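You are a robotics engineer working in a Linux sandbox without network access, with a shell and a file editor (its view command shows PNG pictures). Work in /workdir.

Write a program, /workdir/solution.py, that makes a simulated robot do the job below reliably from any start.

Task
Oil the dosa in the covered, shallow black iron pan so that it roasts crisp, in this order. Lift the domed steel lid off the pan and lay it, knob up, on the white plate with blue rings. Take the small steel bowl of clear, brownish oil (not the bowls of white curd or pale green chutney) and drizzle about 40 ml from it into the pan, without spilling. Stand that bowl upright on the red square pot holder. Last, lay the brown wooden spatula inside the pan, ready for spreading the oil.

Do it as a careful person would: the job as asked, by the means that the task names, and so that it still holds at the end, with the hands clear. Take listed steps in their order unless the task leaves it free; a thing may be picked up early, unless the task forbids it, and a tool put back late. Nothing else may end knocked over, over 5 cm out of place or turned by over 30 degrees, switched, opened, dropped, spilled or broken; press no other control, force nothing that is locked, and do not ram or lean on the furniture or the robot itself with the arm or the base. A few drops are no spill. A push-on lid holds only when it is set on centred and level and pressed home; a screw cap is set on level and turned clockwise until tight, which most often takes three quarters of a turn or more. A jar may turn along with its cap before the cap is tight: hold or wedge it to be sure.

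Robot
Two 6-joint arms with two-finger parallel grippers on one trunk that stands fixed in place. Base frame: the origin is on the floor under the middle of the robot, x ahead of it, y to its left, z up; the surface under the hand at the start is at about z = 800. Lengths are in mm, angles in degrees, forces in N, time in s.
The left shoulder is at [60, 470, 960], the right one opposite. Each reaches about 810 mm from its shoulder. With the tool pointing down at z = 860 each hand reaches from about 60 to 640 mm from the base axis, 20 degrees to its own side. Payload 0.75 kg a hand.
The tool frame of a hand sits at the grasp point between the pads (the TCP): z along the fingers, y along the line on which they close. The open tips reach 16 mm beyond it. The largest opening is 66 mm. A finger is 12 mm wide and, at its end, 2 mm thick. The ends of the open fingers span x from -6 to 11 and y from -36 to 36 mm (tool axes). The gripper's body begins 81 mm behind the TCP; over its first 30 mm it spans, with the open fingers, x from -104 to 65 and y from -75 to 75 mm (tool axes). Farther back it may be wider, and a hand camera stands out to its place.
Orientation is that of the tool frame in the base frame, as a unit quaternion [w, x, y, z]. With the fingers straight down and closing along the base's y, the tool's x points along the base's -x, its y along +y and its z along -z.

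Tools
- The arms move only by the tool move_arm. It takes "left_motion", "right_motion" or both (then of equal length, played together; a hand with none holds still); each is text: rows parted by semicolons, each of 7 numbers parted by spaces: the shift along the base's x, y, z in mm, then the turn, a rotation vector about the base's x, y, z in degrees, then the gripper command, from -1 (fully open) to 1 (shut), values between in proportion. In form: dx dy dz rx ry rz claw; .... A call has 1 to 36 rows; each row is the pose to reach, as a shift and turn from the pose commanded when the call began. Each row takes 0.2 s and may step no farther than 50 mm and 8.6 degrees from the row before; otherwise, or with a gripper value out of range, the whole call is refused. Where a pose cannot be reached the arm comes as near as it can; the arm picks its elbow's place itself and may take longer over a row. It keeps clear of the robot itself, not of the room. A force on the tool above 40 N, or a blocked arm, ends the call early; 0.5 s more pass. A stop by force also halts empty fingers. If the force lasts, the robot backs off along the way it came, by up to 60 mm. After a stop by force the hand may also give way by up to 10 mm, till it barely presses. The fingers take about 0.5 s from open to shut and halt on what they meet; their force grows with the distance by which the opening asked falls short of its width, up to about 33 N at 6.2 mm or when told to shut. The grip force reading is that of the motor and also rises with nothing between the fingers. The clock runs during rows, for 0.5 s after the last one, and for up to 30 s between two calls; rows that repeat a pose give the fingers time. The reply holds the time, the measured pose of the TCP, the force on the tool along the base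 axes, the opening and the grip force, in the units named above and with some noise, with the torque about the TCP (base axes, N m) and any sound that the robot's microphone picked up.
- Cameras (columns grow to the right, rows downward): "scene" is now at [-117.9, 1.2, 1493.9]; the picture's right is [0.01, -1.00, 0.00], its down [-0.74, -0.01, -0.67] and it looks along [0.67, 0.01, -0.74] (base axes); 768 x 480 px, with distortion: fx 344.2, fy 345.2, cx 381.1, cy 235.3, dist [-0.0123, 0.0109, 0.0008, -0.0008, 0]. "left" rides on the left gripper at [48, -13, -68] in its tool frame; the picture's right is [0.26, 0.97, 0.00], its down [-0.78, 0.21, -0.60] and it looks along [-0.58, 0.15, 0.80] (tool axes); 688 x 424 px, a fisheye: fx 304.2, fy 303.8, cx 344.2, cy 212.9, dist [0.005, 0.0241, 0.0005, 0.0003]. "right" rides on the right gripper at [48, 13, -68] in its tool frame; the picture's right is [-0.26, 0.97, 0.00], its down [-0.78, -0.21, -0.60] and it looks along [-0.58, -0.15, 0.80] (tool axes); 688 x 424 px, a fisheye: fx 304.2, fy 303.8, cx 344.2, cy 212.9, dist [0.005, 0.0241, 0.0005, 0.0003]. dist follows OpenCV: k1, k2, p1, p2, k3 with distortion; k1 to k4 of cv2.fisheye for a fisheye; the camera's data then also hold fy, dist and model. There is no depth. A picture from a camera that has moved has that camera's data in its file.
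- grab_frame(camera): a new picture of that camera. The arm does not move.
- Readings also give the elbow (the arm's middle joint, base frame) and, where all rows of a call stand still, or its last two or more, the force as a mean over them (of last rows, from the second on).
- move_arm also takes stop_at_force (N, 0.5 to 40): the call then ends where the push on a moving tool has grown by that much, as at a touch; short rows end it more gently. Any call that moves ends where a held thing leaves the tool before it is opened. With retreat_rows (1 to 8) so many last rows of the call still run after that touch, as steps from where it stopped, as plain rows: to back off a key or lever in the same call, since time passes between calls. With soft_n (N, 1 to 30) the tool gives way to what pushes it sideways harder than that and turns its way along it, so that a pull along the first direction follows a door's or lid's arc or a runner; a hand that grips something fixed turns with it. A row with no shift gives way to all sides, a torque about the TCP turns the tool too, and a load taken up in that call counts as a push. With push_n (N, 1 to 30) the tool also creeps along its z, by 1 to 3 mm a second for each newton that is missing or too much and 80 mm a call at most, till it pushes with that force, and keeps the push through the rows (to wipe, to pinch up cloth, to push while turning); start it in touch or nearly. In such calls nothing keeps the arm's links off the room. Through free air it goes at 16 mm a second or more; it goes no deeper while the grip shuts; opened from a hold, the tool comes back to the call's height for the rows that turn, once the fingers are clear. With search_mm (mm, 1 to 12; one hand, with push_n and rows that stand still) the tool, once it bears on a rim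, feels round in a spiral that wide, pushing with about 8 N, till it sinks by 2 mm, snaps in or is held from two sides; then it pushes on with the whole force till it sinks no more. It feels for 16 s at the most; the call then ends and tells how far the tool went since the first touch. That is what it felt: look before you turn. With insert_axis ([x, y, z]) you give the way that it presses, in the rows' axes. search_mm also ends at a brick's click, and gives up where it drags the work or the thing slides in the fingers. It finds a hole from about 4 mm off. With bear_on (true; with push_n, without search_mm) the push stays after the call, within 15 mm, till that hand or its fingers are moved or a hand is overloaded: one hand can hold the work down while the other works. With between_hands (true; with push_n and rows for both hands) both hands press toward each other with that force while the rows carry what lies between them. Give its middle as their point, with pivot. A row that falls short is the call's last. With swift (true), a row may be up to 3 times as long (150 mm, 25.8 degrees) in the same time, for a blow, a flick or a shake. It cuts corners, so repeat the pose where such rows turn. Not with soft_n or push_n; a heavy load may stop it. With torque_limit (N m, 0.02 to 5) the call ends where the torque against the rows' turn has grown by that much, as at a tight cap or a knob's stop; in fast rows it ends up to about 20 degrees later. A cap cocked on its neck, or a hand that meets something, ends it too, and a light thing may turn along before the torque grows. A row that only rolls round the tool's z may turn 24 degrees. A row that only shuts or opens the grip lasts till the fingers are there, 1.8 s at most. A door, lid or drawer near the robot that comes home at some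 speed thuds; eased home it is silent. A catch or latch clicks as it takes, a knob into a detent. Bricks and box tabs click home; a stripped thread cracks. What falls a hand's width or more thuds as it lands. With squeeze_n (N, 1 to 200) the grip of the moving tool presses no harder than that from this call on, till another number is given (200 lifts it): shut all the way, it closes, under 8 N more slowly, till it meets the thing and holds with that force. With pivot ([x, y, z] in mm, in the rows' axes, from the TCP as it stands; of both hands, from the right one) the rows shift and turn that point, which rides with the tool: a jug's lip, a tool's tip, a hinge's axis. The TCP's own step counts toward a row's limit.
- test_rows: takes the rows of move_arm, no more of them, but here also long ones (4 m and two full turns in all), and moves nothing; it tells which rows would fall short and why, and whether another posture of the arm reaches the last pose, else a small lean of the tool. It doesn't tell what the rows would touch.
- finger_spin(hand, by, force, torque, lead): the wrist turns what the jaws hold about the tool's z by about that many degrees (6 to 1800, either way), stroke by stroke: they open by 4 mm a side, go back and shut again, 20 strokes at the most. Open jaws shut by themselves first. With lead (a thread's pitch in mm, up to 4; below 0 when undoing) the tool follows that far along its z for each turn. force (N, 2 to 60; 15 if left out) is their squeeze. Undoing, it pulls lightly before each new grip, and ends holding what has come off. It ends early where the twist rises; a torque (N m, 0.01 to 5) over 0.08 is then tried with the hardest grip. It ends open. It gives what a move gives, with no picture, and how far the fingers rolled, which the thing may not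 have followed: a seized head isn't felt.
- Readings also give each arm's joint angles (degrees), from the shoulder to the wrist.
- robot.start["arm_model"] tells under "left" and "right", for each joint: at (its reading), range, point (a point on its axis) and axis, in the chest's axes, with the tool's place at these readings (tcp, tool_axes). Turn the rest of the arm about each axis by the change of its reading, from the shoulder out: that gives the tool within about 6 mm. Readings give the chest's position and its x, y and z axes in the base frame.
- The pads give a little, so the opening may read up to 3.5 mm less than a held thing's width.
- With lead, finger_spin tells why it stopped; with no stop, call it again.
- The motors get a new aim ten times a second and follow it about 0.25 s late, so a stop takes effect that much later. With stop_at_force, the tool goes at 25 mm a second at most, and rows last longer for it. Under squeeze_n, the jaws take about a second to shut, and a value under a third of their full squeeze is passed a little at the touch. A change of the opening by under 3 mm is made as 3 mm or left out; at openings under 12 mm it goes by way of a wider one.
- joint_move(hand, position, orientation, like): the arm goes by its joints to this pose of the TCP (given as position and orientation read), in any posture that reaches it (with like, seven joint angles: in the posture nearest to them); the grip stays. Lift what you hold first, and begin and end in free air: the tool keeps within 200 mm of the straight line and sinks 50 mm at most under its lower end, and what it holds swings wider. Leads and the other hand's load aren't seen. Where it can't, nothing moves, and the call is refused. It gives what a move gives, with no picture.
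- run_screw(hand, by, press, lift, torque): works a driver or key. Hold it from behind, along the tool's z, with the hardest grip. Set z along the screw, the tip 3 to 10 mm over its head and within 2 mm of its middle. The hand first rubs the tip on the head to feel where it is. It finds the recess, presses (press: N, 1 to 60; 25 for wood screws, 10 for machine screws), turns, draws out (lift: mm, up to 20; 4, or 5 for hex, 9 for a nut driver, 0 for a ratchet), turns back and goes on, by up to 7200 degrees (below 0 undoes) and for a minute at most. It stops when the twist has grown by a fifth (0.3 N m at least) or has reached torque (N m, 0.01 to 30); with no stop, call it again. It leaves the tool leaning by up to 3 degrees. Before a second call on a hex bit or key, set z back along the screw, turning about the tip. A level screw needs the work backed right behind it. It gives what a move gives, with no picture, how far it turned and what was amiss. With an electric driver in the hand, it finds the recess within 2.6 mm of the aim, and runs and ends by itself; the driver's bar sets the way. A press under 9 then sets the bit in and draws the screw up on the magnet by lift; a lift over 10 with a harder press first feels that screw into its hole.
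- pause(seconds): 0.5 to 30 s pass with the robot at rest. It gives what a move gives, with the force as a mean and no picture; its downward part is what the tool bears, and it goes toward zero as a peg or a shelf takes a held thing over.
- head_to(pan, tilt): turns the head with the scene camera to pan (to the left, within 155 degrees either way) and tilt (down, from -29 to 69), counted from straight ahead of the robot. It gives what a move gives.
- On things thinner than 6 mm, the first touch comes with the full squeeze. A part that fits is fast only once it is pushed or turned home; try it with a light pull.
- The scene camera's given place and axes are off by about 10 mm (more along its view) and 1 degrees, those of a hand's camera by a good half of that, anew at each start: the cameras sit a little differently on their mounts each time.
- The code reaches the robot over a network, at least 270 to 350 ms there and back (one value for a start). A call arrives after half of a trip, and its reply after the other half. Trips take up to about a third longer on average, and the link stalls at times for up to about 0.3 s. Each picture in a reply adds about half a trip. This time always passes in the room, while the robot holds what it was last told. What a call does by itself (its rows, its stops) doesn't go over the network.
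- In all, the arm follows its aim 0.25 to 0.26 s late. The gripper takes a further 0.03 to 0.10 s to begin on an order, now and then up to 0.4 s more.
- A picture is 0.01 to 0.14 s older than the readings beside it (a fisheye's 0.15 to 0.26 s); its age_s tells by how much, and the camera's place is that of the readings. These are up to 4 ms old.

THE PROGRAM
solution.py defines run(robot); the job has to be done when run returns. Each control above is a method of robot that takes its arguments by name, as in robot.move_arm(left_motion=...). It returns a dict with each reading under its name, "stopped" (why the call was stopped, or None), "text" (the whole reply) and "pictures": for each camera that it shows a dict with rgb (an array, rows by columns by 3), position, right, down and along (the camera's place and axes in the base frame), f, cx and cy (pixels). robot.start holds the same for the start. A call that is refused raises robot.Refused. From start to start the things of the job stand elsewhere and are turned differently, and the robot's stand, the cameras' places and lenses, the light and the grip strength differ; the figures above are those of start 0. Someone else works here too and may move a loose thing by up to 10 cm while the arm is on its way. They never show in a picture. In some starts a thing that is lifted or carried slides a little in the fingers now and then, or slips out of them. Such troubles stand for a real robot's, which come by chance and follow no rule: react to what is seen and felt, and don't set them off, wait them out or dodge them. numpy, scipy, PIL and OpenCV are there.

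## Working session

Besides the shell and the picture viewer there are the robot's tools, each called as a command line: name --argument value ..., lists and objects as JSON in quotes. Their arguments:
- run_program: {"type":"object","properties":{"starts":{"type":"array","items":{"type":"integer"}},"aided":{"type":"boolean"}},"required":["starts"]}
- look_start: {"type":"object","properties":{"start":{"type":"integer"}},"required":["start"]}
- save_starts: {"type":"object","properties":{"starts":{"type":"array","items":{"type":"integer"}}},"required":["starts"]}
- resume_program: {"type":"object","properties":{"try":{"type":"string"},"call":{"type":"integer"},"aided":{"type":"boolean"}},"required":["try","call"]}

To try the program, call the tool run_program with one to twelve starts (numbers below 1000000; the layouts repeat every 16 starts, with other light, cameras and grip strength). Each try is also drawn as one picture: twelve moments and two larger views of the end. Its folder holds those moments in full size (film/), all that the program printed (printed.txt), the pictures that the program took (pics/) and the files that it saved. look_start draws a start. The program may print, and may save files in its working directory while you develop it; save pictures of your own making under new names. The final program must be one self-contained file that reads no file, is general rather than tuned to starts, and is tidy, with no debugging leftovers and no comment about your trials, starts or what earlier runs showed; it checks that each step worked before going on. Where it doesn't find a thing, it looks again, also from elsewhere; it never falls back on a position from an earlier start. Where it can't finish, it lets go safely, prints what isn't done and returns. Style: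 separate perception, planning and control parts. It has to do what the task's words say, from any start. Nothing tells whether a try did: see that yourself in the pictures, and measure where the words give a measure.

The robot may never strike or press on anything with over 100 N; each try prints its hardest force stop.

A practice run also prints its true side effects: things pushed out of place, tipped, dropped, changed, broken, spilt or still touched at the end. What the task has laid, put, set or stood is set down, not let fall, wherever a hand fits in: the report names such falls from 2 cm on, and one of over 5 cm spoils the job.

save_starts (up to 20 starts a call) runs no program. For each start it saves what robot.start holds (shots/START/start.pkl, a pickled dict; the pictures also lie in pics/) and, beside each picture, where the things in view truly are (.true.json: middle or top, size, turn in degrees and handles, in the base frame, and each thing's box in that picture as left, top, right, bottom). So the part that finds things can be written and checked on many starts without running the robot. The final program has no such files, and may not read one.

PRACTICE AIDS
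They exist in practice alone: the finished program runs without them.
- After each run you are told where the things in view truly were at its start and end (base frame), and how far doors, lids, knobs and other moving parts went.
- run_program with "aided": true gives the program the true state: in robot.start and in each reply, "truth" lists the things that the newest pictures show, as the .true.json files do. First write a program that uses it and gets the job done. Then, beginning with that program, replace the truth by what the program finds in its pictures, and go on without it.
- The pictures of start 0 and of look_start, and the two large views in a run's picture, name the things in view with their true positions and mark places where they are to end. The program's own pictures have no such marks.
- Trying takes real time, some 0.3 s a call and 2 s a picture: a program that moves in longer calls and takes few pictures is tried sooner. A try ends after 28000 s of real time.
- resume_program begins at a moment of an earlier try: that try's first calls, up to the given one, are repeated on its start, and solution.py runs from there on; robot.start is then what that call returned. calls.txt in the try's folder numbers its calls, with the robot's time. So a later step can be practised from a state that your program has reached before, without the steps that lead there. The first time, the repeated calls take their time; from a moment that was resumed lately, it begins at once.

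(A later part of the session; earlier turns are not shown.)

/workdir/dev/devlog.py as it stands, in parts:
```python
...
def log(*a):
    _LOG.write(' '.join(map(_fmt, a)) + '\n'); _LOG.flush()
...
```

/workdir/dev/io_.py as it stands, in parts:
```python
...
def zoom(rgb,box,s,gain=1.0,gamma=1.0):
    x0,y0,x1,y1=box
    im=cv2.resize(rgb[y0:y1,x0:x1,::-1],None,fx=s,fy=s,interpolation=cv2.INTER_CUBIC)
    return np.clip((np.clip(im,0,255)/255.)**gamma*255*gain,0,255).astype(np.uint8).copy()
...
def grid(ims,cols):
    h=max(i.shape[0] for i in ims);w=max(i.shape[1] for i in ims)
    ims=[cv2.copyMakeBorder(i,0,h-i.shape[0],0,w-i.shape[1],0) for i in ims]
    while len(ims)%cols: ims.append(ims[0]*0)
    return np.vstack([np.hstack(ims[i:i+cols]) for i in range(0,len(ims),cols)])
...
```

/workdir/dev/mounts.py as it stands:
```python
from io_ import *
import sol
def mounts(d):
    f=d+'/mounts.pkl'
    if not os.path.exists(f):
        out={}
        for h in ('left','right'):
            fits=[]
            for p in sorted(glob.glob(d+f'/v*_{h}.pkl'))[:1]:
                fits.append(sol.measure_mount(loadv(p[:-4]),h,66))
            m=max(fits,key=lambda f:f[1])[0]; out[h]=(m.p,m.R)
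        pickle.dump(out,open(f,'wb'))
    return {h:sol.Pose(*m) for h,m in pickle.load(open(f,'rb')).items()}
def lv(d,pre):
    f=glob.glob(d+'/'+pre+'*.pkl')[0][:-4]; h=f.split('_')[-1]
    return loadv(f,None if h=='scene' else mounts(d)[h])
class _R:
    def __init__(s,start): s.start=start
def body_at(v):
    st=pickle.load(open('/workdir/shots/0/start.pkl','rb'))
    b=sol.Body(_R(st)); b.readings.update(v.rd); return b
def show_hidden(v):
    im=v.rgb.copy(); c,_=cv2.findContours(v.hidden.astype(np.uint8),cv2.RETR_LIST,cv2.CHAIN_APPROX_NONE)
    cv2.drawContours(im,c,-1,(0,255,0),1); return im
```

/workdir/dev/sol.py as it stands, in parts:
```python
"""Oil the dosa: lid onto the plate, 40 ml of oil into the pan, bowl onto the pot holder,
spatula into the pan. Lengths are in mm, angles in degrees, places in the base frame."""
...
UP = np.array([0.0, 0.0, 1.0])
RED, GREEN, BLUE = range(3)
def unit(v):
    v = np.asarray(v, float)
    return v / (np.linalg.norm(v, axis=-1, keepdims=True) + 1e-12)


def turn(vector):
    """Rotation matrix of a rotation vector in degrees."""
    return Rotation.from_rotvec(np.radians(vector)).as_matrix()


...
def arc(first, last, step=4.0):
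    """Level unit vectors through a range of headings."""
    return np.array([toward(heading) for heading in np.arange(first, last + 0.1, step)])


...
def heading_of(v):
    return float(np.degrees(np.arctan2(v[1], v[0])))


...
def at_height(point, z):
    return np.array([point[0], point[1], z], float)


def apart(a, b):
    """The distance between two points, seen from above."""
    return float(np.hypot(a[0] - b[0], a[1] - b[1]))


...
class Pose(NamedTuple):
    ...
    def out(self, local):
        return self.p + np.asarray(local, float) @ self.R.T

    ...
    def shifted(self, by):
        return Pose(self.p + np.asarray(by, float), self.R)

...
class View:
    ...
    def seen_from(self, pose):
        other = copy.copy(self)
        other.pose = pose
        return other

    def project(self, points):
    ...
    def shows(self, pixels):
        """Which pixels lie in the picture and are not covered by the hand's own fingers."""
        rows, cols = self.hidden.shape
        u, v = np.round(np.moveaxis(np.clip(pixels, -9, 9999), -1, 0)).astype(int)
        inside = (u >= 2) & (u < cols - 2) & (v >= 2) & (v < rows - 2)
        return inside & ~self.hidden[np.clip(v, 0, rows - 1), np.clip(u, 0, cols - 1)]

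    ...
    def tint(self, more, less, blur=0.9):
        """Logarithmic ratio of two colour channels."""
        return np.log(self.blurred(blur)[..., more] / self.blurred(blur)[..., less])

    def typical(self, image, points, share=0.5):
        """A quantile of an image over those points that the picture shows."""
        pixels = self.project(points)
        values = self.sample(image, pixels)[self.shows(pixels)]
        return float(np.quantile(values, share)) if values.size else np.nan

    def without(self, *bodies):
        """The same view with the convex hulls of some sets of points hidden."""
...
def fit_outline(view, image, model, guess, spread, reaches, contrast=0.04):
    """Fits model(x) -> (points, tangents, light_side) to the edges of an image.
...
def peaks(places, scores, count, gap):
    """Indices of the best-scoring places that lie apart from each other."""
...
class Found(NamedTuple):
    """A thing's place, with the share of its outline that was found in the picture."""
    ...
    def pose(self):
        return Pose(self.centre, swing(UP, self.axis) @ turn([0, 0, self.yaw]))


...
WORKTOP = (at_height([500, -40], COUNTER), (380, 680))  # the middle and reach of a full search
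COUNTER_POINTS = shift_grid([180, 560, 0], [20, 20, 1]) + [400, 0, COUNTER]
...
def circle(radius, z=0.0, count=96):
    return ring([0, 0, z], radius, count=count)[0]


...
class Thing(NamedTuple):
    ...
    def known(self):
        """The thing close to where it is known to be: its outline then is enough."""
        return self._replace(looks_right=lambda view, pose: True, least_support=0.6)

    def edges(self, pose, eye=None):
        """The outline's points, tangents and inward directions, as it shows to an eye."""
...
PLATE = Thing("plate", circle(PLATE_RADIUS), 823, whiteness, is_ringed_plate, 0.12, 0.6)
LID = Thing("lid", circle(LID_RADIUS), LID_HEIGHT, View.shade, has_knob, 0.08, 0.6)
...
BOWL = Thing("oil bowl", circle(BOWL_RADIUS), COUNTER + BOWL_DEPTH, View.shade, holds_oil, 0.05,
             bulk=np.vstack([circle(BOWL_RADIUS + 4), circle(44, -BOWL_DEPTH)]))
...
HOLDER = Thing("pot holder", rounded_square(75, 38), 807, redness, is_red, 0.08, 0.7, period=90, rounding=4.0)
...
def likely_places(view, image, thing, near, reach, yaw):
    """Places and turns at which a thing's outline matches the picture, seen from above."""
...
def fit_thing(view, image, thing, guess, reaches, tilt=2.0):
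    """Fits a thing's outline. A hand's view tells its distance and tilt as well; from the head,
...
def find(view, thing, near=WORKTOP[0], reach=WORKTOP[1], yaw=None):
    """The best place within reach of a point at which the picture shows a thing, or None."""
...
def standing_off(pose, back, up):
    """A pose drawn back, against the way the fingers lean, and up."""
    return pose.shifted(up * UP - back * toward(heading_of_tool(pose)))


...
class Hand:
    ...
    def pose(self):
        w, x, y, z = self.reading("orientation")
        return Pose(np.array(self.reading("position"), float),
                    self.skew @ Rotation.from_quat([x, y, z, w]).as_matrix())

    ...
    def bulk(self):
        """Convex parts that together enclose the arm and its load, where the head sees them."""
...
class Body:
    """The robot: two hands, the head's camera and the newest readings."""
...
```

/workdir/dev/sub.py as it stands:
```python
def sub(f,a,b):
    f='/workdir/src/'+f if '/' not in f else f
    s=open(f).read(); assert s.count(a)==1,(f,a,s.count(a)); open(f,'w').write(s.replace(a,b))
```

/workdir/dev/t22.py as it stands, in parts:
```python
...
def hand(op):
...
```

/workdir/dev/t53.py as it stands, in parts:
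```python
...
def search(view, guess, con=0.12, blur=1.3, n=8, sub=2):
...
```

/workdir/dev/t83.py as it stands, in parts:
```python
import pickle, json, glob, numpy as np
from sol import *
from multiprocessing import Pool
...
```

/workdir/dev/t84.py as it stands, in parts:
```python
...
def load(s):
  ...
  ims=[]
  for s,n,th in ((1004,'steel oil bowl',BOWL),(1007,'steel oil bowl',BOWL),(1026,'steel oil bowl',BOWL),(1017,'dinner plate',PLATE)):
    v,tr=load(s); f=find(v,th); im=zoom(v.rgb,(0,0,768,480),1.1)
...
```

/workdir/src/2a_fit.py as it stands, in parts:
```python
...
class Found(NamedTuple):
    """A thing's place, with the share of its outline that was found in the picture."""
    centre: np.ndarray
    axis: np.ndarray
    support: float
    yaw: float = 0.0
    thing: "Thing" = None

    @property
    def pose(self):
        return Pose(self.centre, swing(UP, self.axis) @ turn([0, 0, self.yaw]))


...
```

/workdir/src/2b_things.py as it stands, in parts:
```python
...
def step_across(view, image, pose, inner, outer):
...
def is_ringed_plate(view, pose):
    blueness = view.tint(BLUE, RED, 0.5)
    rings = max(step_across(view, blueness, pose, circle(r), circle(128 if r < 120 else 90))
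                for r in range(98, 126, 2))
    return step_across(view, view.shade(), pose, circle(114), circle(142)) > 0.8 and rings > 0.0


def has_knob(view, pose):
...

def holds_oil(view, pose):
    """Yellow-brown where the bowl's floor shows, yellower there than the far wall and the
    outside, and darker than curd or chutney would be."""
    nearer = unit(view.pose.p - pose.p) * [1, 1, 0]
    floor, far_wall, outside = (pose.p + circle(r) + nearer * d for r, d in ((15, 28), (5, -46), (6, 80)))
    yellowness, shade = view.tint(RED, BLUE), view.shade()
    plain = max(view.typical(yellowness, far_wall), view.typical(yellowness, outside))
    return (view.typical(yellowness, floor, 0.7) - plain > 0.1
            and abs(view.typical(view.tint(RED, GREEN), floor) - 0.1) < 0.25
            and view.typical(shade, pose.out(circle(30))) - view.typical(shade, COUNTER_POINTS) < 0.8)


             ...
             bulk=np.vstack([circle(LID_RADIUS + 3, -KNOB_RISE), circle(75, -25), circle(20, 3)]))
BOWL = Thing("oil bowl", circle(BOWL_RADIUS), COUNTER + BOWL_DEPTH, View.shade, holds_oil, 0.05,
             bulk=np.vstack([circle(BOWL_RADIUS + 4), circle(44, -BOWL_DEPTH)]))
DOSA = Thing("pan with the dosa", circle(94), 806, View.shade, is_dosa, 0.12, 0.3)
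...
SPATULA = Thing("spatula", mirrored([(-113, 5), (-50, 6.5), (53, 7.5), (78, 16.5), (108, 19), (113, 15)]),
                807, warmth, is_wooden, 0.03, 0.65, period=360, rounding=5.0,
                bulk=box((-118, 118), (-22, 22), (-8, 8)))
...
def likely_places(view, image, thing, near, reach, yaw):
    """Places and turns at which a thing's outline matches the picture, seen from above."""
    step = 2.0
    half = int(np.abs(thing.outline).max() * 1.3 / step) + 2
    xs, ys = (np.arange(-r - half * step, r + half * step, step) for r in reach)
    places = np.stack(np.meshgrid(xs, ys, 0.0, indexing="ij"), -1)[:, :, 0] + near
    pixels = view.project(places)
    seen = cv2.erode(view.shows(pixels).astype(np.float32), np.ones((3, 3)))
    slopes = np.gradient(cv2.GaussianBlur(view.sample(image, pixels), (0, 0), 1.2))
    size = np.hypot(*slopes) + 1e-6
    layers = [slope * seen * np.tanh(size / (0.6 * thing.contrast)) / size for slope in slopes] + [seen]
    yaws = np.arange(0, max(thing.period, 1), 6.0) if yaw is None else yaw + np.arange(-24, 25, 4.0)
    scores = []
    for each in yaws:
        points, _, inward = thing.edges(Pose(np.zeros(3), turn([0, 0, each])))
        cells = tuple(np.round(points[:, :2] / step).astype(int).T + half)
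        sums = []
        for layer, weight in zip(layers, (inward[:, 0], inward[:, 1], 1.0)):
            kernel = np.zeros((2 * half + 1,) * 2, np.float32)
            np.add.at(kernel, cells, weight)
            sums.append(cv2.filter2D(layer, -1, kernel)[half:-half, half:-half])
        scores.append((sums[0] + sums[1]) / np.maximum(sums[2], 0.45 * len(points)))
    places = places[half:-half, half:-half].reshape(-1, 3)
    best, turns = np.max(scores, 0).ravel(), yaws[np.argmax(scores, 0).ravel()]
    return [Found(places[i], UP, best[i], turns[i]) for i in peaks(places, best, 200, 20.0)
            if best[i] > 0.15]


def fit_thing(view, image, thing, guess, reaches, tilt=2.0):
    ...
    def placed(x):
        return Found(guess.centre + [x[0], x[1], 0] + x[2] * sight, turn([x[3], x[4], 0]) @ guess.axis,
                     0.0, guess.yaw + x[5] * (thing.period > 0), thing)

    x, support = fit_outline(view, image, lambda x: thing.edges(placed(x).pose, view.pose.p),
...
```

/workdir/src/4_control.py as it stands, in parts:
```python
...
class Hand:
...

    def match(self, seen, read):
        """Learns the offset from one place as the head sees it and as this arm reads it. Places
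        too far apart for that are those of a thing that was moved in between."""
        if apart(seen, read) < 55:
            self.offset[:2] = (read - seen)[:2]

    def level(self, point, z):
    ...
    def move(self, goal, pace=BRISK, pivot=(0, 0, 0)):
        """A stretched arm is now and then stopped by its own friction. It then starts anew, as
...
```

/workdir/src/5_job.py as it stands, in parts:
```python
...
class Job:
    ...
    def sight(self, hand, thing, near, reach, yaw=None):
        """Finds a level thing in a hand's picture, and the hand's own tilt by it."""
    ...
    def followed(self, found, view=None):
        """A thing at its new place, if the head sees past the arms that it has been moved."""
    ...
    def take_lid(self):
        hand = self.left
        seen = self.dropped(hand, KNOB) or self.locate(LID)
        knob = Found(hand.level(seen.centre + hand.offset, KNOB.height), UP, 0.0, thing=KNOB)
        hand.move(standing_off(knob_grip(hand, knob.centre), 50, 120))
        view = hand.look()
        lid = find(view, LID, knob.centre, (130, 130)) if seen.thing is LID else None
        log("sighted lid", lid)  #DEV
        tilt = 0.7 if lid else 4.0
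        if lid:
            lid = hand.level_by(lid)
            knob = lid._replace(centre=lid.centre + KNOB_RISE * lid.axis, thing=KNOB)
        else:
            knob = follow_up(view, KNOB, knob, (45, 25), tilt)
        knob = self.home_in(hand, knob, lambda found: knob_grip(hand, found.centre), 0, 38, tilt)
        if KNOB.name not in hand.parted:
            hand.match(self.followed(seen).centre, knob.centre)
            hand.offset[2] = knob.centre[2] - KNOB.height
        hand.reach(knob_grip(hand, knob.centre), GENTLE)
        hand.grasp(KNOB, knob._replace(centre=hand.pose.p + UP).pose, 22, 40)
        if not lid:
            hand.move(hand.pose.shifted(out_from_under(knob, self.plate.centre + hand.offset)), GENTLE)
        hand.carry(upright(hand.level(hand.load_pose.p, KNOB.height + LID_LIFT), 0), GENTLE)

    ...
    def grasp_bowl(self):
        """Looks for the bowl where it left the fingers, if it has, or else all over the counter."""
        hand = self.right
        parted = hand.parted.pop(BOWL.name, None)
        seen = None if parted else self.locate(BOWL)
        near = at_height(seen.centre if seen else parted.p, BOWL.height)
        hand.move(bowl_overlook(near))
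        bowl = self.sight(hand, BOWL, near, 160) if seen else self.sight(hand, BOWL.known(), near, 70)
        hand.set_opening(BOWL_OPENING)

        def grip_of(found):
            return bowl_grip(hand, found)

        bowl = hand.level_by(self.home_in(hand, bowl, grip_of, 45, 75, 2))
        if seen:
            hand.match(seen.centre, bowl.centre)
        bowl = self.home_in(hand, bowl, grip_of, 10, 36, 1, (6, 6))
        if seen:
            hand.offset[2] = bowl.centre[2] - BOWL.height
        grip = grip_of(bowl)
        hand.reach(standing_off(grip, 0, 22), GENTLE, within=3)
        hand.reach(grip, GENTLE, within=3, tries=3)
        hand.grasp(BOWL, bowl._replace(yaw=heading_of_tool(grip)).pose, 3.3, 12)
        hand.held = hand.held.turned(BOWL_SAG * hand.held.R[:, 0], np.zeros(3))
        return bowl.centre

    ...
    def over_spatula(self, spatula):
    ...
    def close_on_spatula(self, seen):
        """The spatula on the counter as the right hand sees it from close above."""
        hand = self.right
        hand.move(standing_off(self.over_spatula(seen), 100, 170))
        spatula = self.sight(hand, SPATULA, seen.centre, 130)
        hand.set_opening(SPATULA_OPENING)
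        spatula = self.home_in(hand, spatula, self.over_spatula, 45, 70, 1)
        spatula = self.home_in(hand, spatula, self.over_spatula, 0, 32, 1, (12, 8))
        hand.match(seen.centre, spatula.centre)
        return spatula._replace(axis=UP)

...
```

View /tmp/m.png

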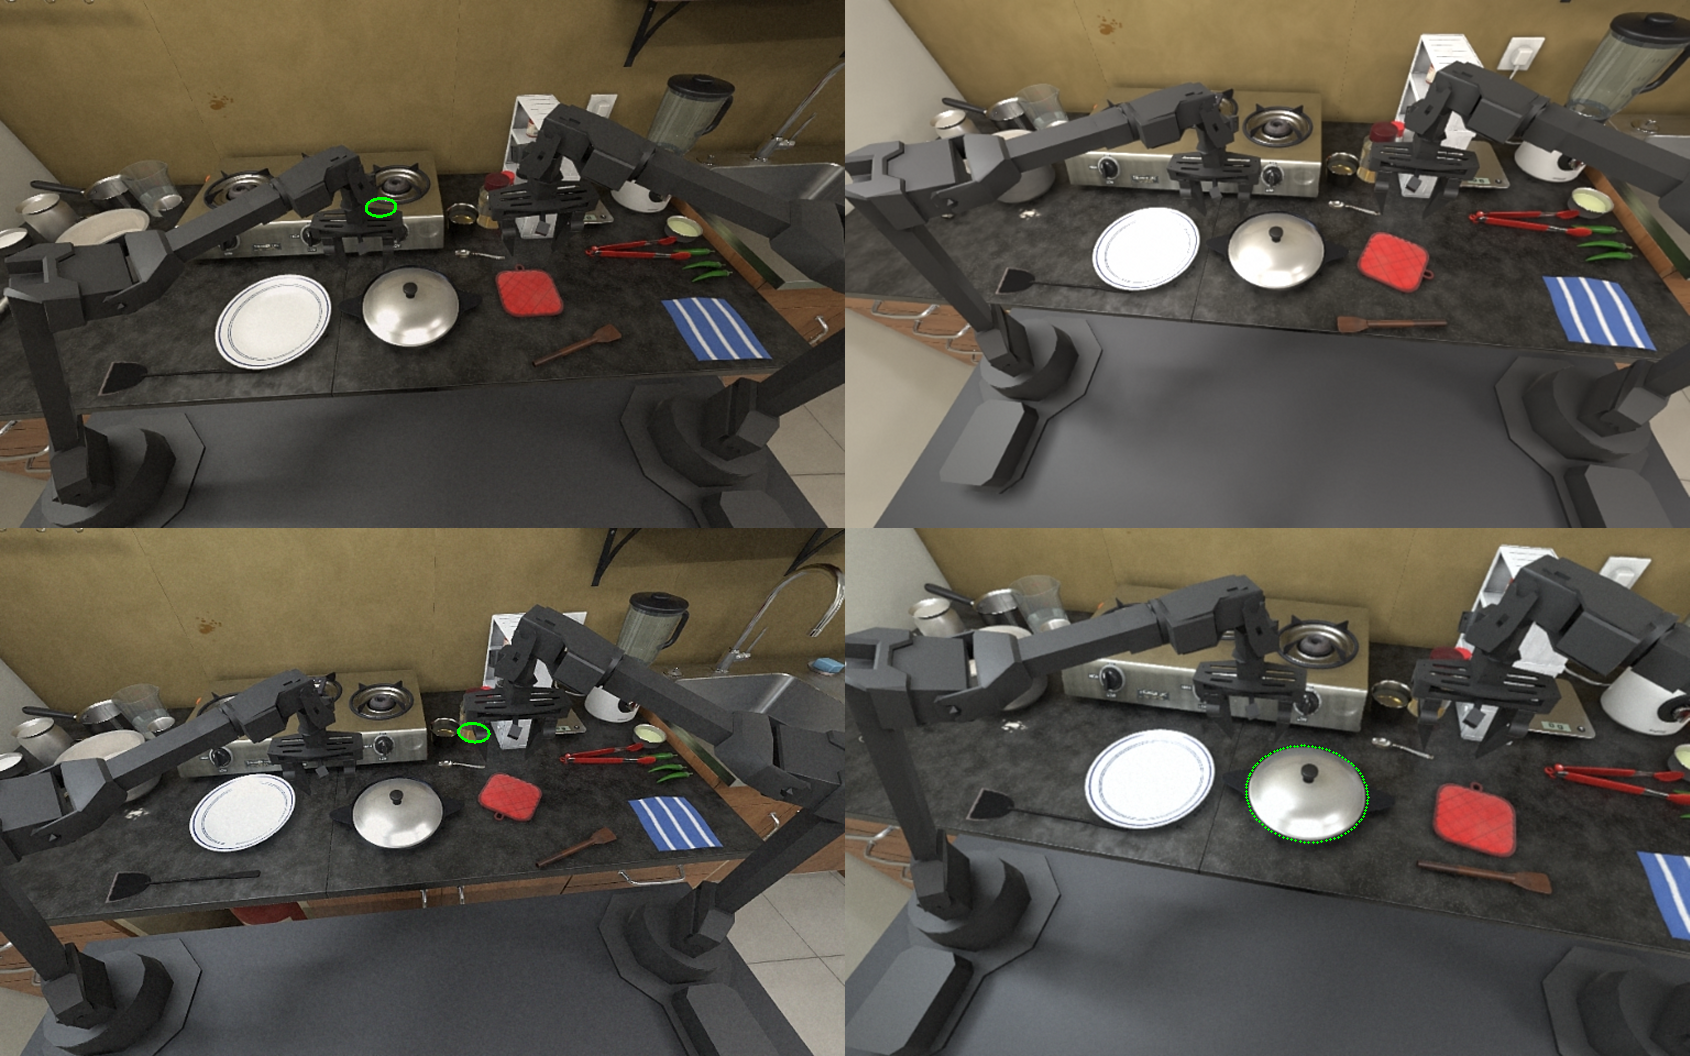

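```bash
cd /workdir; cat > dev/t85.py <<'E'
from t84 import *
ims=[]
for s in list(range(16))+list(range(1000,1040)):
    v,tr=load(s); t=tr.get('steel oil bowl')
    if not t: continue
    b=t['box']; cx,cy=(b[0]+b[2])//2,(b[1]+b[3])//2
    im=zoom(v.rgb,(cx-28,cy-26,cx+28,cy+24),3); cv2.putText(im,str(s),(2,12),0,0.45,(0,255,255),1); ims.append(im)
cv2.imwrite('/tmp/m.png',grid(ims,10))
E
PYTHONPATH=dev:$PYTHONPATH python3 dev/t85.py
```

```text
(no output)
```

View /tmp/m.png

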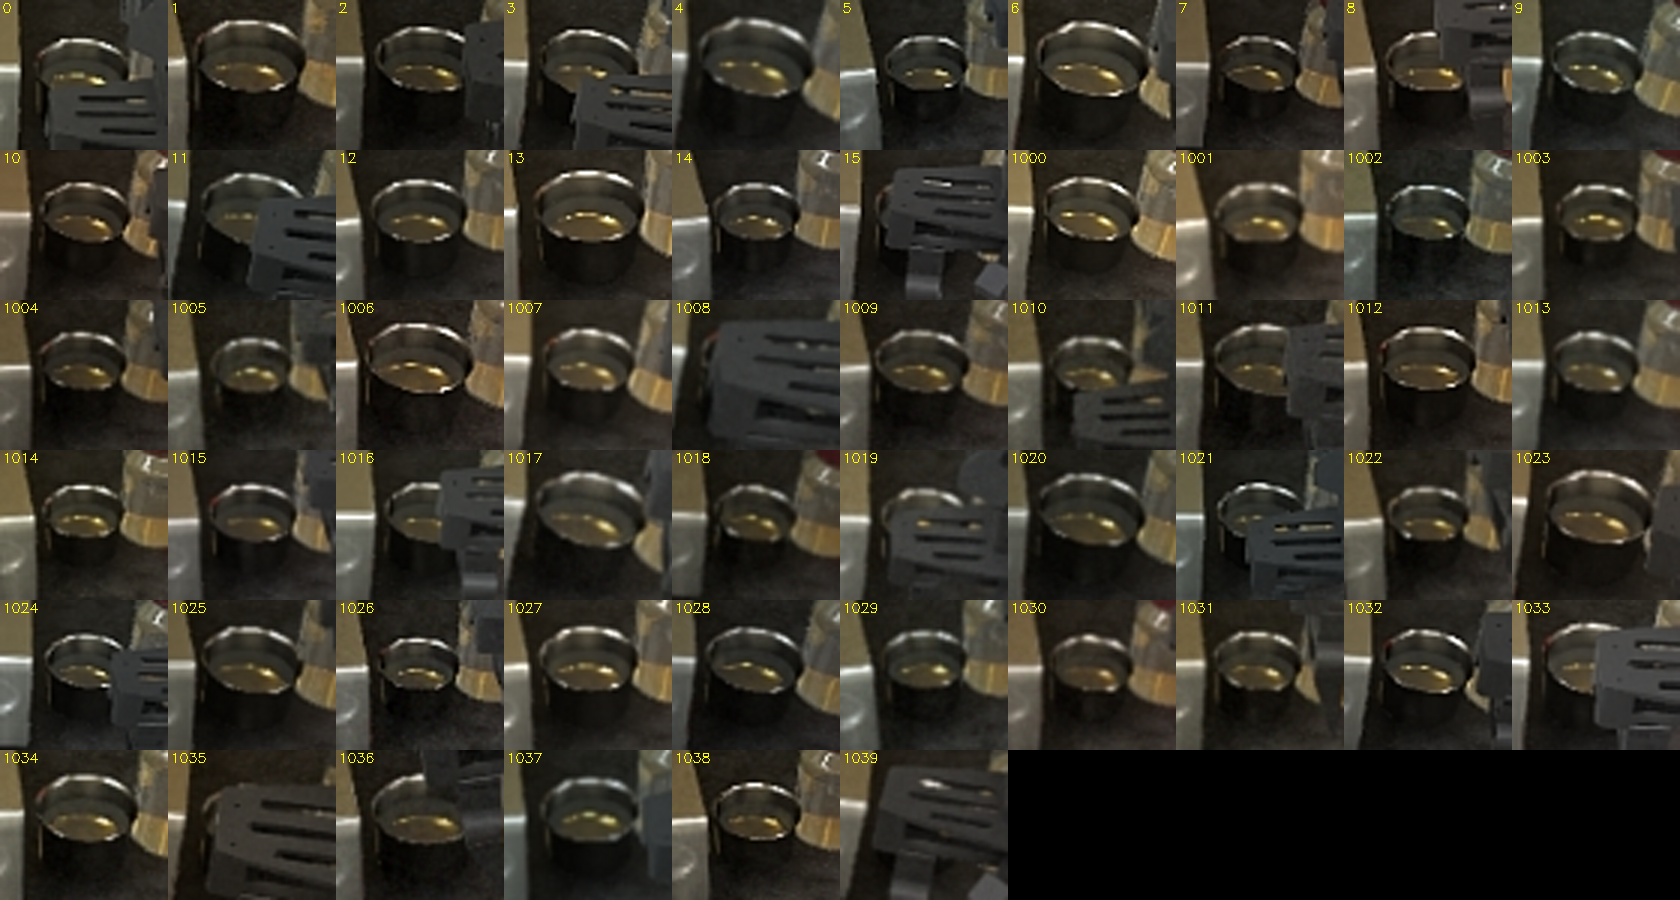

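```bash
cd /workdir; cat > dev/t86.py <<'E'
from t84 import *
from multiprocessing import Pool
def feats(view,pose):
    nearer = unit(view.pose.p - pose.p) * [1, 1, 0]
    floor, far_wall, outside = (pose.p + circle(r) + nearer * d for r, d in ((15, 28), (5, -46), (6, 80)))
    yellowness, shade = view.tint(RED, BLUE), view.shade()
    plain = max(view.typical(yellowness, far_wall), view.typical(yellowness, outside))
    h=heading_of(nearer)
    wall=pose.p+43*arc(h-45,h+45)-28*UP
    inside=view.typical(shade,pose.out(circle(28)))
    far=arc(h+130,h+230)
    return [view.typical(yellowness, floor, 0.7) - plain, view.typical(view.tint(RED, GREEN), floor), inside - view.typical(shade, COUNTER_POINTS),
        inside-view.typical(shade,wall), view.typical(shade,pose.p+45*far)-view.typical(shade,pose.p+64*far), view.typical(shade,pose.p+45*far)-view.typical(shade,pose.p+30*far),
        view.typical(yellowness, floor, 0.7)-view.typical(yellowness,pose.out(circle(8))-nearer*25)]
def one(s):
    v,tr=load(s); st=pickle.load(open(f'shots/{s}/start.pkl','rb')); b=Body(type('R',(),{'start':st})); hid=v.without(*b.left.bulk(),*b.right.bulk())
    t=tr.get('steel oil bowl'); lid=find(v,LID); sh=lid.centre-at_height(tr['steel pan lid']['centre'],824)
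    im=BOWL.image(v); pl=likely_places(v,im,BOWL,at_height(WORKTOP[0],BOWL.height),WORKTOP[1],None); out=[]
    for k,p in enumerate(pl[:90]):
        true=bool(t) and apart(p.centre-sh,t['centre'])<33
        fp=feats(v,p.pose)
        if not true and (fp[0]<0.0 or fp[2]>1.1): continue
        f=fit_thing(v,im,BOWL,p,(5,3,2,1.5)); true=bool(t) and apart(f.centre-sh,t['centre'])<33
        out.append((s,k,true,p.support,f.support,fp,feats(v,f.pose),f.centre,hid.shows(v.project(f.pose.out(BOWL.outline))).mean()))
    return out
if __name__=='__main__':
    with Pool(2) as p: R=sum(p.map(one,list(range(16))+list(range(1000,1040))),[])
    pickle.dump(R,open('/tmp/bowl.pkl','wb'))
E
PYTHONPATH=dev:$PYTHONPATH OMP_NUM_THREADS=1 python3 dev/t86.py; python3 - <<'E'
import pickle, numpy as np
np.set_printoptions(precision=2,suppress=True,linewidth=200)
R=pickle.load(open('/tmp/bowl.pkl','rb'))
occl={0,2,3,8,11,15,1008,1010,1011,1016,1019,1021,1024,1033,1035,1036,1039}
T={}
for r in R:
    if r[2] and r[0] not in occl and (r[0] not in T or r[4]>T[r[0]][4]): T[r[0]]=r
print(len(T), 'missing', [s for s in list(range(16))+list(range(1000,1040)) if s not in occl and s not in T])
A=np.array([[r[1],r[3],r[4],*r[6]] for r in T.values()]); P=np.array([r[5] for r in T.values()])
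print('rank coarse sup | yel rg in-counter in-wall rim-out rim-in yel2')
for q in (0,.1,.5,.9,1): print(q,np.quantile(A,q,axis=0),'   pre',np.quantile(P,q,axis=0))
for s in (1004,1007,1026): r=T[s]; print(s,r[1],round(r[4],2),np.array(r[5]),np.array(r[6]))
F=[r for r in R if not r[2] and r[4]>0.4 and r[6][0]>0.03 and r[6][3]>0.3 and r[6][4]>0.15 and r[6][2]<1]
print(len(F))
for r in sorted(F,key=lambda r:-r[4])[:25]: print(r[0],r[7][:2].round(),round(r[4],2),np.array(r[6]),round(r[8],1))
E
```

```text
37 missing [1004, 1017]
rank coarse sup | yel rg in-counter in-wall rim-out rim-in yel2
0 [ 2.    0.39  0.49  0.15  0.03 -0.17  0.64  0.83  0.23  0.18]    pre [ 0.09  0.03 -0.18  0.65  0.11 -0.79  0.17]
0.1 [ 8.4   0.43  0.59  0.17  0.07 -0.14  0.77  0.91  0.47  0.2 ]    pre [ 0.15  0.06 -0.14  0.76  0.34 -0.59  0.21]
0.5 [19.    0.51  0.74  0.22  0.11 -0.08  0.82  0.99  0.67  0.24]    pre [ 0.23  0.11 -0.07  0.83  0.89  0.52  0.25]
0.9 [54.4   0.59  0.8   0.28  0.15 -0.04  0.92  1.1   0.82  0.28]    pre [0.29 0.14 0.   0.95 1.04 0.71 0.31]
1 [72.    0.65  0.91  0.31  0.17 -0.02  1.05  1.14  0.89  0.29]    pre [0.3  0.17 0.06 1.05 1.12 0.81 0.34]Traceback (most recent call last):
  File "<stdin>", line 12, in <module>
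KeyError: 1004
```

```bash
cd /workdir; sed -i 's/pl\[:90\]/pl/' dev/t86.py; PYTHONPATH=dev:$PYTHONPATH OMP_NUM_THREADS=1 python3 dev/t86.py; cat > dev/t87.py <<'E'
import pickle, numpy as np
np.set_printoptions(precision=2,suppress=True,linewidth=200)
R=pickle.load(open('/tmp/bowl.pkl','rb'))
occl={0,2,3,8,11,15,1008,1010,1011,1016,1019,1021,1024,1033,1035,1036,1039}
T={}
for r in R:
    if r[2] and r[0] not in occl and (r[0] not in T or r[4]>T[r[0]][4]): T[r[0]]=r
print(len(T), 'missing', [s for s in list(range(16))+list(range(1000,1040)) if s not in occl and s not in T])
for s in (1004,1007,1017,1026):
    if s in T: r=T[s]; print(s,r[1],round(r[3],2),round(r[4],2),np.array(r[5]),np.array(r[6]))
F=[r for r in R if not r[2] and r[4]>0.35 and r[6][0]>0.05 and r[6][3]>0.35 and r[6][2]<0.8]
print(len(F))
for r in sorted(F,key=lambda r:-r[4])[:22]: print(r[0],r[7][:2].round(),round(r[4],2),np.array(r[6]),round(r[8],1))
E
python3 dev/t87.py
```

```text
37 missing [1004, 1017]
1007 19 0.51 0.49 [ 0.14  0.1   0.06  0.98  0.34 -0.61  0.22] [ 0.2   0.12 -0.05  0.83  0.96  0.53  0.23]
1026 30 0.47 0.67 [ 0.22  0.08 -0.18  0.83  0.89  0.34  0.25] [ 0.2   0.09 -0.11  0.91  1.02  0.62  0.2 ]
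227
1026 [ 715. -254.] 0.69 [ 0.36  0.11  0.2   0.51  0.1  -0.04  0.46] 0.5
1026 [ 715. -254.] 0.69 [ 0.36  0.11  0.19  0.5   0.1  -0.04  0.46] 0.5
1004 [765.  55.] 0.65 [ 0.14  0.08  0.07  0.41  0.48  0.29 -0.01] 0.1
1000 [876.  47.] 0.6 [ 0.08  0.07  0.31  0.35  0.26 -0.3  -0.01] 0.3
9 [599. 492.] 0.59 [ 0.07 -0.06  0.16  0.78  0.52  0.01  0.09] 0.1
1004 [ 724. -199.] 0.58 [ 0.13  0.12 -0.09  1.    0.86  0.33  0.25] 0.8
1008 [846. 309.] 0.57 [ 0.05  0.03  0.34  0.4   0.24 -0.19 -0.02] 0.0
1036 [ 650. -163.] 0.57 [ 0.08  0.05 -0.14  0.59  0.05 -0.11 -0.16] 0.6
1015 [ 620. -204.] 0.57 [ 0.3   0.11  0.06  0.41 -0.    0.01  0.45] 0.8
1001 [ 672. -507.] 0.57 [0.06 0.09 0.18 0.63 0.07 0.26 0.  ] 0.5
1015 [ 620. -204.] 0.57 [ 0.29  0.11  0.05  0.41 -0.02  0.    0.45] 0.8
1029 [ 676. -247.] 0.56 [0.44 0.13 0.38 0.65 0.07 0.03 0.36] 0.7
1004 [792.  28.] 0.56 [ 0.14  0.1   0.22  0.37  0.34 -0.22  0.15] 0.4
1017 [ 727. -166.] 0.56 [ 0.15  0.08 -0.01  1.15  0.95  0.37  0.19] 0.8
1004 [ 676. -285.] 0.56 [ 0.35  0.19  0.21  0.51 -0.13 -0.03  0.44] 0.0
5 [607. 508.] 0.56 [ 0.07 -0.04  0.1   0.66  0.14 -0.35  0.07] 0.0
7 [ 666. -213.] 0.56 [ 0.28  0.12  0.2   0.6   0.2  -0.15  0.15] 0.8
1031 [ 651. -238.] 0.56 [0.23 0.09 0.2  0.49 0.14 0.05 0.28] 0.3
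8 [ 674. -239.] 0.56 [ 0.4   0.07  0.11  0.49  0.32 -0.1   0.33] 0.0
3 [584. 518.] 0.55 [ 0.05 -0.01  0.11  0.65  0.11 -0.35  0.08] 0.3
1014 [ 659. -237.] 0.55 [0.41 0.17 0.42 0.67 0.13 0.07 0.36] 0.7
1001 [ 671. -261.] 0.55 [0.42 0.21 0.38 0.63 0.07 0.06 0.36] 0.6
```

```bash
cd /workdir; for d in runs/020_* runs/021_* runs/024_*; do echo -n "$(basename $d): "; grep "^in hand" $d/log.txt | sed 's/.*\] \[/[/; s/  */ /g' | uniq | tr '\n' ' '; echo; done
```

```text
020_start33: [15.8 -4.5 0. ] [ 25. -21.1 0. ] 
020_start34: [-3.2 10.7 0. ] [-13.8 12.6 0. ] [ 5.3 15.1 0. ] [ 4.9 24.6 0. ] [ 2.4 13.3 0. ] 
020_start36: [ 22.2 -12.9 0. ] [ 38.6 -34.5 0. ] [ 29.6 -31.6 0. ] [ 9.6 -28.6 0. ] [ 17.4 -21.4 0. ] 
020_start37: [ 0.7 -6.5 0. ] [-15.3 -22.8 0. ] [-13. -12.7 0. ] [-5.2 6. 0. ] [4.1 6.4 0. ] 
020_start38: [-8.8 1.2 0. ] [-22. 11.7 0. ] [-17.9 8. 0. ] 
020_start41: [12.2 2. 0. ] [ 5.4 -5.6 0. ] [-2.2 1.2 0. ] [12.6 5. 0. ] 
021_start19: 
021_start24: 
021_start36: 
024_start48: [ 15.5 -22. -4.7] [ 10.8 -14.4 -5.1] [ 2.3 -19.8 -5.1] [ 12. -16.7 -5.1] 
024_start51: [ 2.9 -10.5 0.6] [ 1. 4.4 -3. ] [-4.4 -9.7 -3. ] [ 7. 7. -3.] 
024_start55: [-1.8 -9.9 3.6] [-11.1 1.7 -3.3] [-0.4 2.2 -3.3] [-4.4 -5.9 -3.3] 
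024_start56: [ -0.3 -15.3 2.6] [ -9.6 -11.1 0.4] [-15.3 -4.5 0.4] [-14.6 -15.9 0.4] [ -7.2 -14.2 0.4] 
024_start58: [15.3 -4.5 -2.6] [10.4 -3.2 -8.8] [23.6 -2.1 -8.8] [-4.1 -6.5 -8.8] [19.4 -8.5 -8.8] 
024_start59: [-7.2 -5.2 -4.2] [-12.5 -21.7 1.3] [-10.8 -15.5 1.3] [-16.7 -9.2 1.3] [ -4.5 -10.9 1.3] [ -9.7 -16.2 1.3] [-2.8 -9.2 1.3] 
```

```bash
cd /workdir; cat > dev/t88.py <<'E'
from mounts import *
from sol import *
from t86 import feats
import re
np.set_printoptions(precision=2,suppress=True,linewidth=200)
for d in sorted(glob.glob('runs/02[014]_*')):
    L=open(d+'/log.txt').read().split('\n')
    for i,l in enumerate(L):
        if l.startswith(('sighted oil bowl <','located oil bowl')):
            n='v%03d'%int(re.search(r'#(\d+)',L[i-1]).group(1)); c=np.array(l.split('[')[1].split(']')[0].split(),float)
            v=lv(d,n); f=find(v,BOWL.known()._replace(least_support=0.3),c,(25,25))
            print(d[5:],n,l[:7],f and round(f.support,2),f and np.array(feats(v,f.pose)))
E
PYTHONPATH=dev:$PYTHONPATH python3 dev/t88.py | sort -k3,3 -s | tail -24
```

```text
021_start24 v038 sighted 0.98 [ 0.45  0.13 -0.33  0.72  1.72  0.97  0.48]
021_start24 v065 sighted 0.98 [ 0.46  0.14 -0.36  0.68  1.7   0.99  0.53]
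021_start24 v091 sighted 0.94 [ 0.45  0.14 -0.35  0.67  1.71  0.96  0.53]
021_start24 v117 sighted 0.98 [ 0.46  0.14 -0.34  0.68  1.76  1.02  0.5 ]
021_start24 v143 sighted 0.97 [ 0.43  0.13 -0.34  0.7   1.76  0.96  0.47]
021_start24 v169 sighted 0.97 [ 0.47  0.14 -0.35  0.67  1.73  0.98  0.52]
021_start24 v197 sighted 0.92 [ 0.42  0.14 -0.33  0.72  1.78  0.93  0.46]
021_start36 v013 sighted 0.94 [ 0.36  0.1  -0.41  0.71  1.52  0.81  0.39]
021_start36 v040 sighted 0.98 [ 0.44  0.11 -0.45  0.64  1.58  0.91  0.49]
021_start36 v066 sighted 0.94 [ 0.42  0.11 -0.48  0.63  1.71  0.88  0.44]
021_start36 v095 sighted 0.98 [ 0.45  0.11 -0.43  0.65  1.58  0.93  0.53]
021_start36 v121 sighted 0.96 [ 0.44  0.11 -0.44  0.65  1.57  0.91  0.49]
021_start36 v147 sighted 0.97 [ 0.46  0.11 -0.41  0.64  1.57  0.88  0.5 ]
021_start36 v173 sighted 0.96 [ 0.41  0.12 -0.39  0.68  1.66  0.96  0.47]
021_start36 v200 sighted 0.96 [ 0.4   0.11 -0.44  0.63  1.63  0.86  0.47]
024_start48 v043 sighted 0.94 [ 0.37  0.06 -0.5   0.73  1.55  0.96  0.38]
024_start48 v086 sighted 0.94 [ 0.43  0.06 -0.4   0.68  1.49  1.    0.49]
024_start51 v044 sighted 1.0 [ 0.41  0.17 -0.26  0.69  1.48  0.73  0.44]
024_start55 v049 sighted 0.97 [ 0.42  0.1  -0.26  0.69  1.6   0.88  0.47]
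024_start56 v044 sighted 0.97 [ 0.44  0.17 -0.26  0.64  1.68  1.13  0.52]
024_start58 v046 sighted 0.94 [ 0.41  0.18 -0.33  0.66  1.37  0.74  0.47]
024_start59 v045 sighted 0.99 [ 0.52  0.17 -0.31  0.64  1.71  1.13  0.61]
024_start59 v079 sighted 0.98 [ 0.41  0.15 -0.28  0.71  1.81  0.85  0.43]
024_start59 v109 sighted 0.75 [ 0.37  0.14 -0.09  0.6  -0.03 -1.61  0.35]
```

```bash
cd /workdir; python3 - <<'E'
import sys; sys.path.insert(0,'dev')
from sub import sub
sub('2b_things.py', '''    return step_across(view, view.shade(), pose, circle(114), circle(142)) > 0.8 and rings > 0.0
''', '''    return (step_across(view, view.shade(), pose, circle(114), circle(142)) > 0.8 and rings > 0.0
            and not has_knob(view, pose))
''')
sub('2b_things.py', '''def holds_oil(view, pose):
    """Yellow-brown where''', '''def is_polished(view, pose):
    """A bowl whose far rim glints, and whose outer wall mirrors the dark counter."""
    shade, heading = view.shade(), heading_of(view.pose.p - pose.p)
    near, far = arc(heading - 45, heading + 45), arc(heading + 130, heading + 230)
    return (max(step_across(view, shade, pose, r * far, 66 * far) for r in range(39, 54, 2)) > 0.55
            and step_across(view, shade, pose, circle(28), 43 * near - 28 * UP) > 0.35)


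def holds_oil(view, pose):
    """Yellow-brown where''')
sub('2b_things.py', '''    return (view.typical(yellowness, floor, 0.7) - plain > 0.1
''', '''    return (view.typical(yellowness, floor, 0.7) - plain > 0.06 and is_polished(view, pose)
''')
sub('2b_things.py', "View.shade, holds_oil, 0.05,\n", "View.shade, holds_oil, 0.05, 0.4,\n")
sub('2b_things.py', "peaks(places, best, 200, 20.0)", "peaks(places, best, 400, 20.0)")
sub('2b_things.py', '''        return Found(guess.centre + [x[0], x[1], 0] + x[2] * sight, turn([x[3], x[4], 0]) @ guess.axis,
                     0.0, guess.yaw + x[5] * (thing.period > 0), thing)
''', '''        centre = guess.centre + [x[0], x[1], 0] + 50 * np.tanh(x[2] / 50) * sight
        return Found(centre, turn([x[3], x[4], 0]) @ guess.axis, 0.0,
                     guess.yaw + x[5] * (thing.period > 0), thing)
''')
sub('4_control.py', '''    def match(self, seen, read):
        """Learns the offset from one place as the head sees it and as this arm reads it. Places
        too far apart for that are those of a thing that was moved in between."""
        if apart(seen, read) < 55:
            self.offset[:2] = (read - seen)[:2]
''', '''    def match(self, seen, read, within=np.inf):
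        """Learns the offset from one place as the head sees it and as this arm reads it. A change
        that is not within bounds is put down to a thing that was moved in between."""
        if apart(seen + self.offset, read) < within:
            self.offset[:2] = (read - seen)[:2]
''')
sub('5_job.py', '''            hand.match(self.followed(seen).centre, knob.centre)
''', '''            for each in (self.left, self.right):
                each.match(self.followed(seen).centre, knob.centre)
'''.replace('''            for each in (self.left, self.right):
                each.match(self.followed(seen).centre, knob.centre)
''','''            hand.match(self.followed(seen).centre, knob.centre)
            self.right.offset[:2] = hand.offset[:2]  # the head's share of it holds for both
'''))
sub('5_job.py', '''        near = at_height(seen.centre if seen else parted.p, BOWL.height)
''', '''        near = at_height(seen.centre + hand.offset if seen else parted.p, BOWL.height)
''')
sub('5_job.py', "hand.match(seen.centre, bowl.centre)", "hand.match(seen.centre, bowl.centre, 40)")
sub('5_job.py', "hand.match(seen.centre, spatula.centre)", "hand.match(seen.centre, spatula.centre, 45)")
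sub('5_job.py', '''        hand.move(standing_off(self.over_spatula(seen), 100, 170))
        spatula = self.sight(hand, SPATULA, seen.centre, 130)
''', '''        near = seen._replace(centre=seen.centre + hand.offset)
        hand.move(standing_off(self.over_spatula(near), 100, 170))
        spatula = self.sight(hand, SPATULA, near.centre, 130)
''')
E
dev/build.sh dev >/dev/null; sed -i 's/range(1000,1040)/list(range(16))+list(range(1000,1040))/' dev/t83.py; PYTHONPATH=dev:$PYTHONPATH OMP_NUM_THREADS=1 python3 dev/t83.py > /tmp/o.txt; python3 - <<'E'
import re,numpy as np
rows=[l.rstrip().split(' | ') for l in open('/tmp/o.txt')]
for k in range(1,6):
    ok=[];bad=[]
    for r in rows:
        w=r[k].split()
        if w[1]=='NONE' or abs(float(w[1]))>55 or float(w[1])<0: bad.append(r[0].split()[0]+':'+' '.join(w[1:]))
        else: ok.append((float(w[1]),float(w[2])))
    ok=np.array(ok); print(w[0],'err max',ok[:,0].max(),'sup min',np.sort(ok[:,1])[:4],bad)
E
```

```text
plat err max 41.0 sup min [0.78 0.98 1.   1.  ] ['1017:NONE v1.0']
lid err max 45.0 sup min [0.93 0.93 0.94 0.94] ['1017:NONE v1.0']
bowl err max 51.0 sup min [0.51 0.52 0.52 0.52] ['0:NONE v0.0', '3:NONE v0.3', '15:NONE v0.0', '1004:234 0.65 v1.0', '1008:NONE v0.0', '1010:NONE v0.2', '1015:62 0.84 v1.0', '1019:NONE v0.0', '1021:NONE v0.3', '1035:NONE v0.2', '1036:NONE v0.6', '1039:NONE v0.0']
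hold err max 46.0 sup min [0.91 0.92 0.93 0.96] []
spat err max 41.0 sup min [0.91 0.92 0.93 0.93] []
```

```bash
cd /workdir; cat > dev/t89.py <<'E'
from t84 import *
from multiprocessing import Pool
np.set_printoptions(precision=1,suppress=True,linewidth=200)
def one(s):
    v,tr=load(s); out=[]
    for n,th in (('dinner plate',PLATE),('steel pan lid',LID),('pot holder',HOLDER)):
        im=th.image(v); c=at_height(tr[n]['centre'],th.height)
        g=likely_places(v,im,th,c,(60,60),None)[0]; sight=unit(g.centre-v.pose.p)
        def placed(x): return Found(g.centre+[x[0],x[1],0]+x[2]*sight,UP,0,g.yaw+x[3],th)
        x,sup=fit_outline(v,im,lambda x: th.edges(placed(x).pose,v.pose.p),np.zeros(4),np.array([30,30,30,5.]),(8,5,3,2,1.5),th.contrast)
        out+=[x[2],sup,*(g.centre+[x[0],x[1],0]-c)[:2]]
    return [s]+out
if __name__=='__main__':
    with Pool(2) as p: R=np.array(p.map(one,list(range(16))+list(range(1000,1040))))
    print(R[:,1::4].mean(0),R[:,1::4].std(0)); print(R[np.argsort(R[:,1])][[0,1,2,3,-4,-3,-2,-1]])
    v,tr=load(1017); print(v.pose.p,v.focal,v.middle,v.dist)
E
PYTHONPATH=dev:$PYTHONPATH OMP_NUM_THREADS=1 python3 dev/t89.py
```

```text
[-14.7 -10.8  -3.6] [18.5 17.  20.2]
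[[1017.   -78.     1.    14.9   35.9  -64.2    1.     7.5   11.4  -47.5    1.    -8.4   -5.9]
 [1027.   -56.5    1.    28.8   28.5  -43.7    1.    24.2   13.5  -28.8    1.    12.4    4.8]
 [  11.   -49.8    1.    19.2   11.9  -29.8    1.     3.6   -1.6  -12.5    1.   -14.4   -1.9]
 [1004.   -45.6    1.     9.1   -8.3  -47.5    1.     4.8  -20.6  -50.4    1.    -6.6  -35.4]
 [1021.     9.1    1.    -1.7    0.2   11.6    1.    -5.4    6.5   19.3    1.    -9.5   23.7]
 [1022.    11.5    1.    -1.8  -10.5   17.8    0.9  -11.5   -2.8   35.4    1.   -15.1   20.3]
 [  15.    17.9    1.   -28.8  -15.8   10.8    1.   -27.7   -9.1   11.1    1.   -16.3    4.8]
 [  14.    22.4    1.   -22.   -25.7   11.8    1.   -19.7  -17.5    7.     1.    -7.5   -4.2]]
[-123.1   14.  1488.4] [359.5 360.5] [381.1 235.3] [-0.  0.  0. -0.  0.]
```

```bash
cd /workdir; python3 - <<'E'
import sys; sys.path.insert(0,'dev')
from sub import sub
sub('2b_things.py', '''        centre = guess.centre + [x[0], x[1], 0] + 50 * np.tanh(x[2] / 50) * sight
        return Found(centre, turn([x[3], x[4], 0]) @ guess.axis, 0.0,
                     guess.yaw + x[5] * (thing.period > 0), thing)
''','''        return Found(guess.centre + [x[0], x[1], 0] + x[2] * sight, turn([x[3], x[4], 0]) @ guess.axis,
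                     0.0, guess.yaw + x[5] * (thing.period > 0), thing, x[2])
''')
sub('2a_fit.py', '''    thing: "Thing" = None
''','''    thing: "Thing" = None
    beyond: float = 0.0  # by how much its size in the picture puts it farther away than guessed
''')
E
dev/build.sh dev >/dev/null; cat > dev/t90.py <<'E'
from t84 import *
from multiprocessing import Pool
np.set_printoptions(precision=1,suppress=True,linewidth=200)
TH=(('steel pan lid',LID),('dinner plate',PLATE),('steel oil bowl',BOWL),('pot holder',HOLDER),('wooden spatula',SPATULA))
def errs(v,tr):
    E=[]
    for n,th in TH:
        f=find(v,th) if n in tr else None
        e=(f.centre-tr[n]['centre'])[:2] if f else np.full(2,np.nan)
        if f and th is HOLDER: e=e+0
        E.append(e if np.hypot(*e)<75 else e*np.nan)
    return np.array(E)
def one(s):
    v,tr=load(s); E0=errs(v,tr); d=0; hist=[]
    for k in range(2):
        w=v.seen_from(v.pose.shifted(d*v.pose.R[:,2])); fs=[find(w,th) for th in (LID,PLATE)]
        d-=np.mean([f.beyond for f in fs if f])+10; hist.append(d)
    w=v.seen_from(v.pose.shifted(d*v.pose.R[:,2]))
    return s,hist,E0,errs(w,tr)
if __name__=='__main__':
    with Pool(2) as p: R=p.map(one,list(range(16))+list(range(1000,1040)))
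    for k in (2,3):
        E=np.array([r[k] for r in R]); D=E[:,1:]-E[:,:1]
        print('abs rms',np.sqrt(np.nanmean(np.sum(E**2,2),0)),'max',np.nanmax(np.hypot(*E.T),1),'found',np.isfinite(E[:,:,0]).sum(0))
        print('rel mean',np.nanmean(D,0).ravel(),'sd',np.nanstd(D,0).ravel(),'max',np.nanmax(np.hypot(*D.T),1))
    print(np.array([r[1] for r in R]).T)
E
PYTHONPATH=dev:$PYTHONPATH OMP_NUM_THREADS=1 python3 dev/t90.py
```

```text
Still running in the background as job /tmp/bash_jobs.1000/a5ec3803954b (pid 9448).
```

```bash
cd /workdir; cat /tmp/bash_jobs.1000/a5ec3803954b/std*; ps aux --sort=-%cpu | head -5
```

```text
USER       PID %CPU %MEM    VSZ   RSS TTY      STAT START   TIME COMMAND
root         1  0.2  0.3  66504 14296 ?        S<Ll Dec26   1:29 /process_api --firecracker-init --addr 0.0.0.0:2024 --max-ws-buffer-size 32768 --block-local-connections --log-vsock-port 5002 --control-vsock-port 5001 --listen-vsock-port 2024 --tcp-readiness-only --auth-required
```

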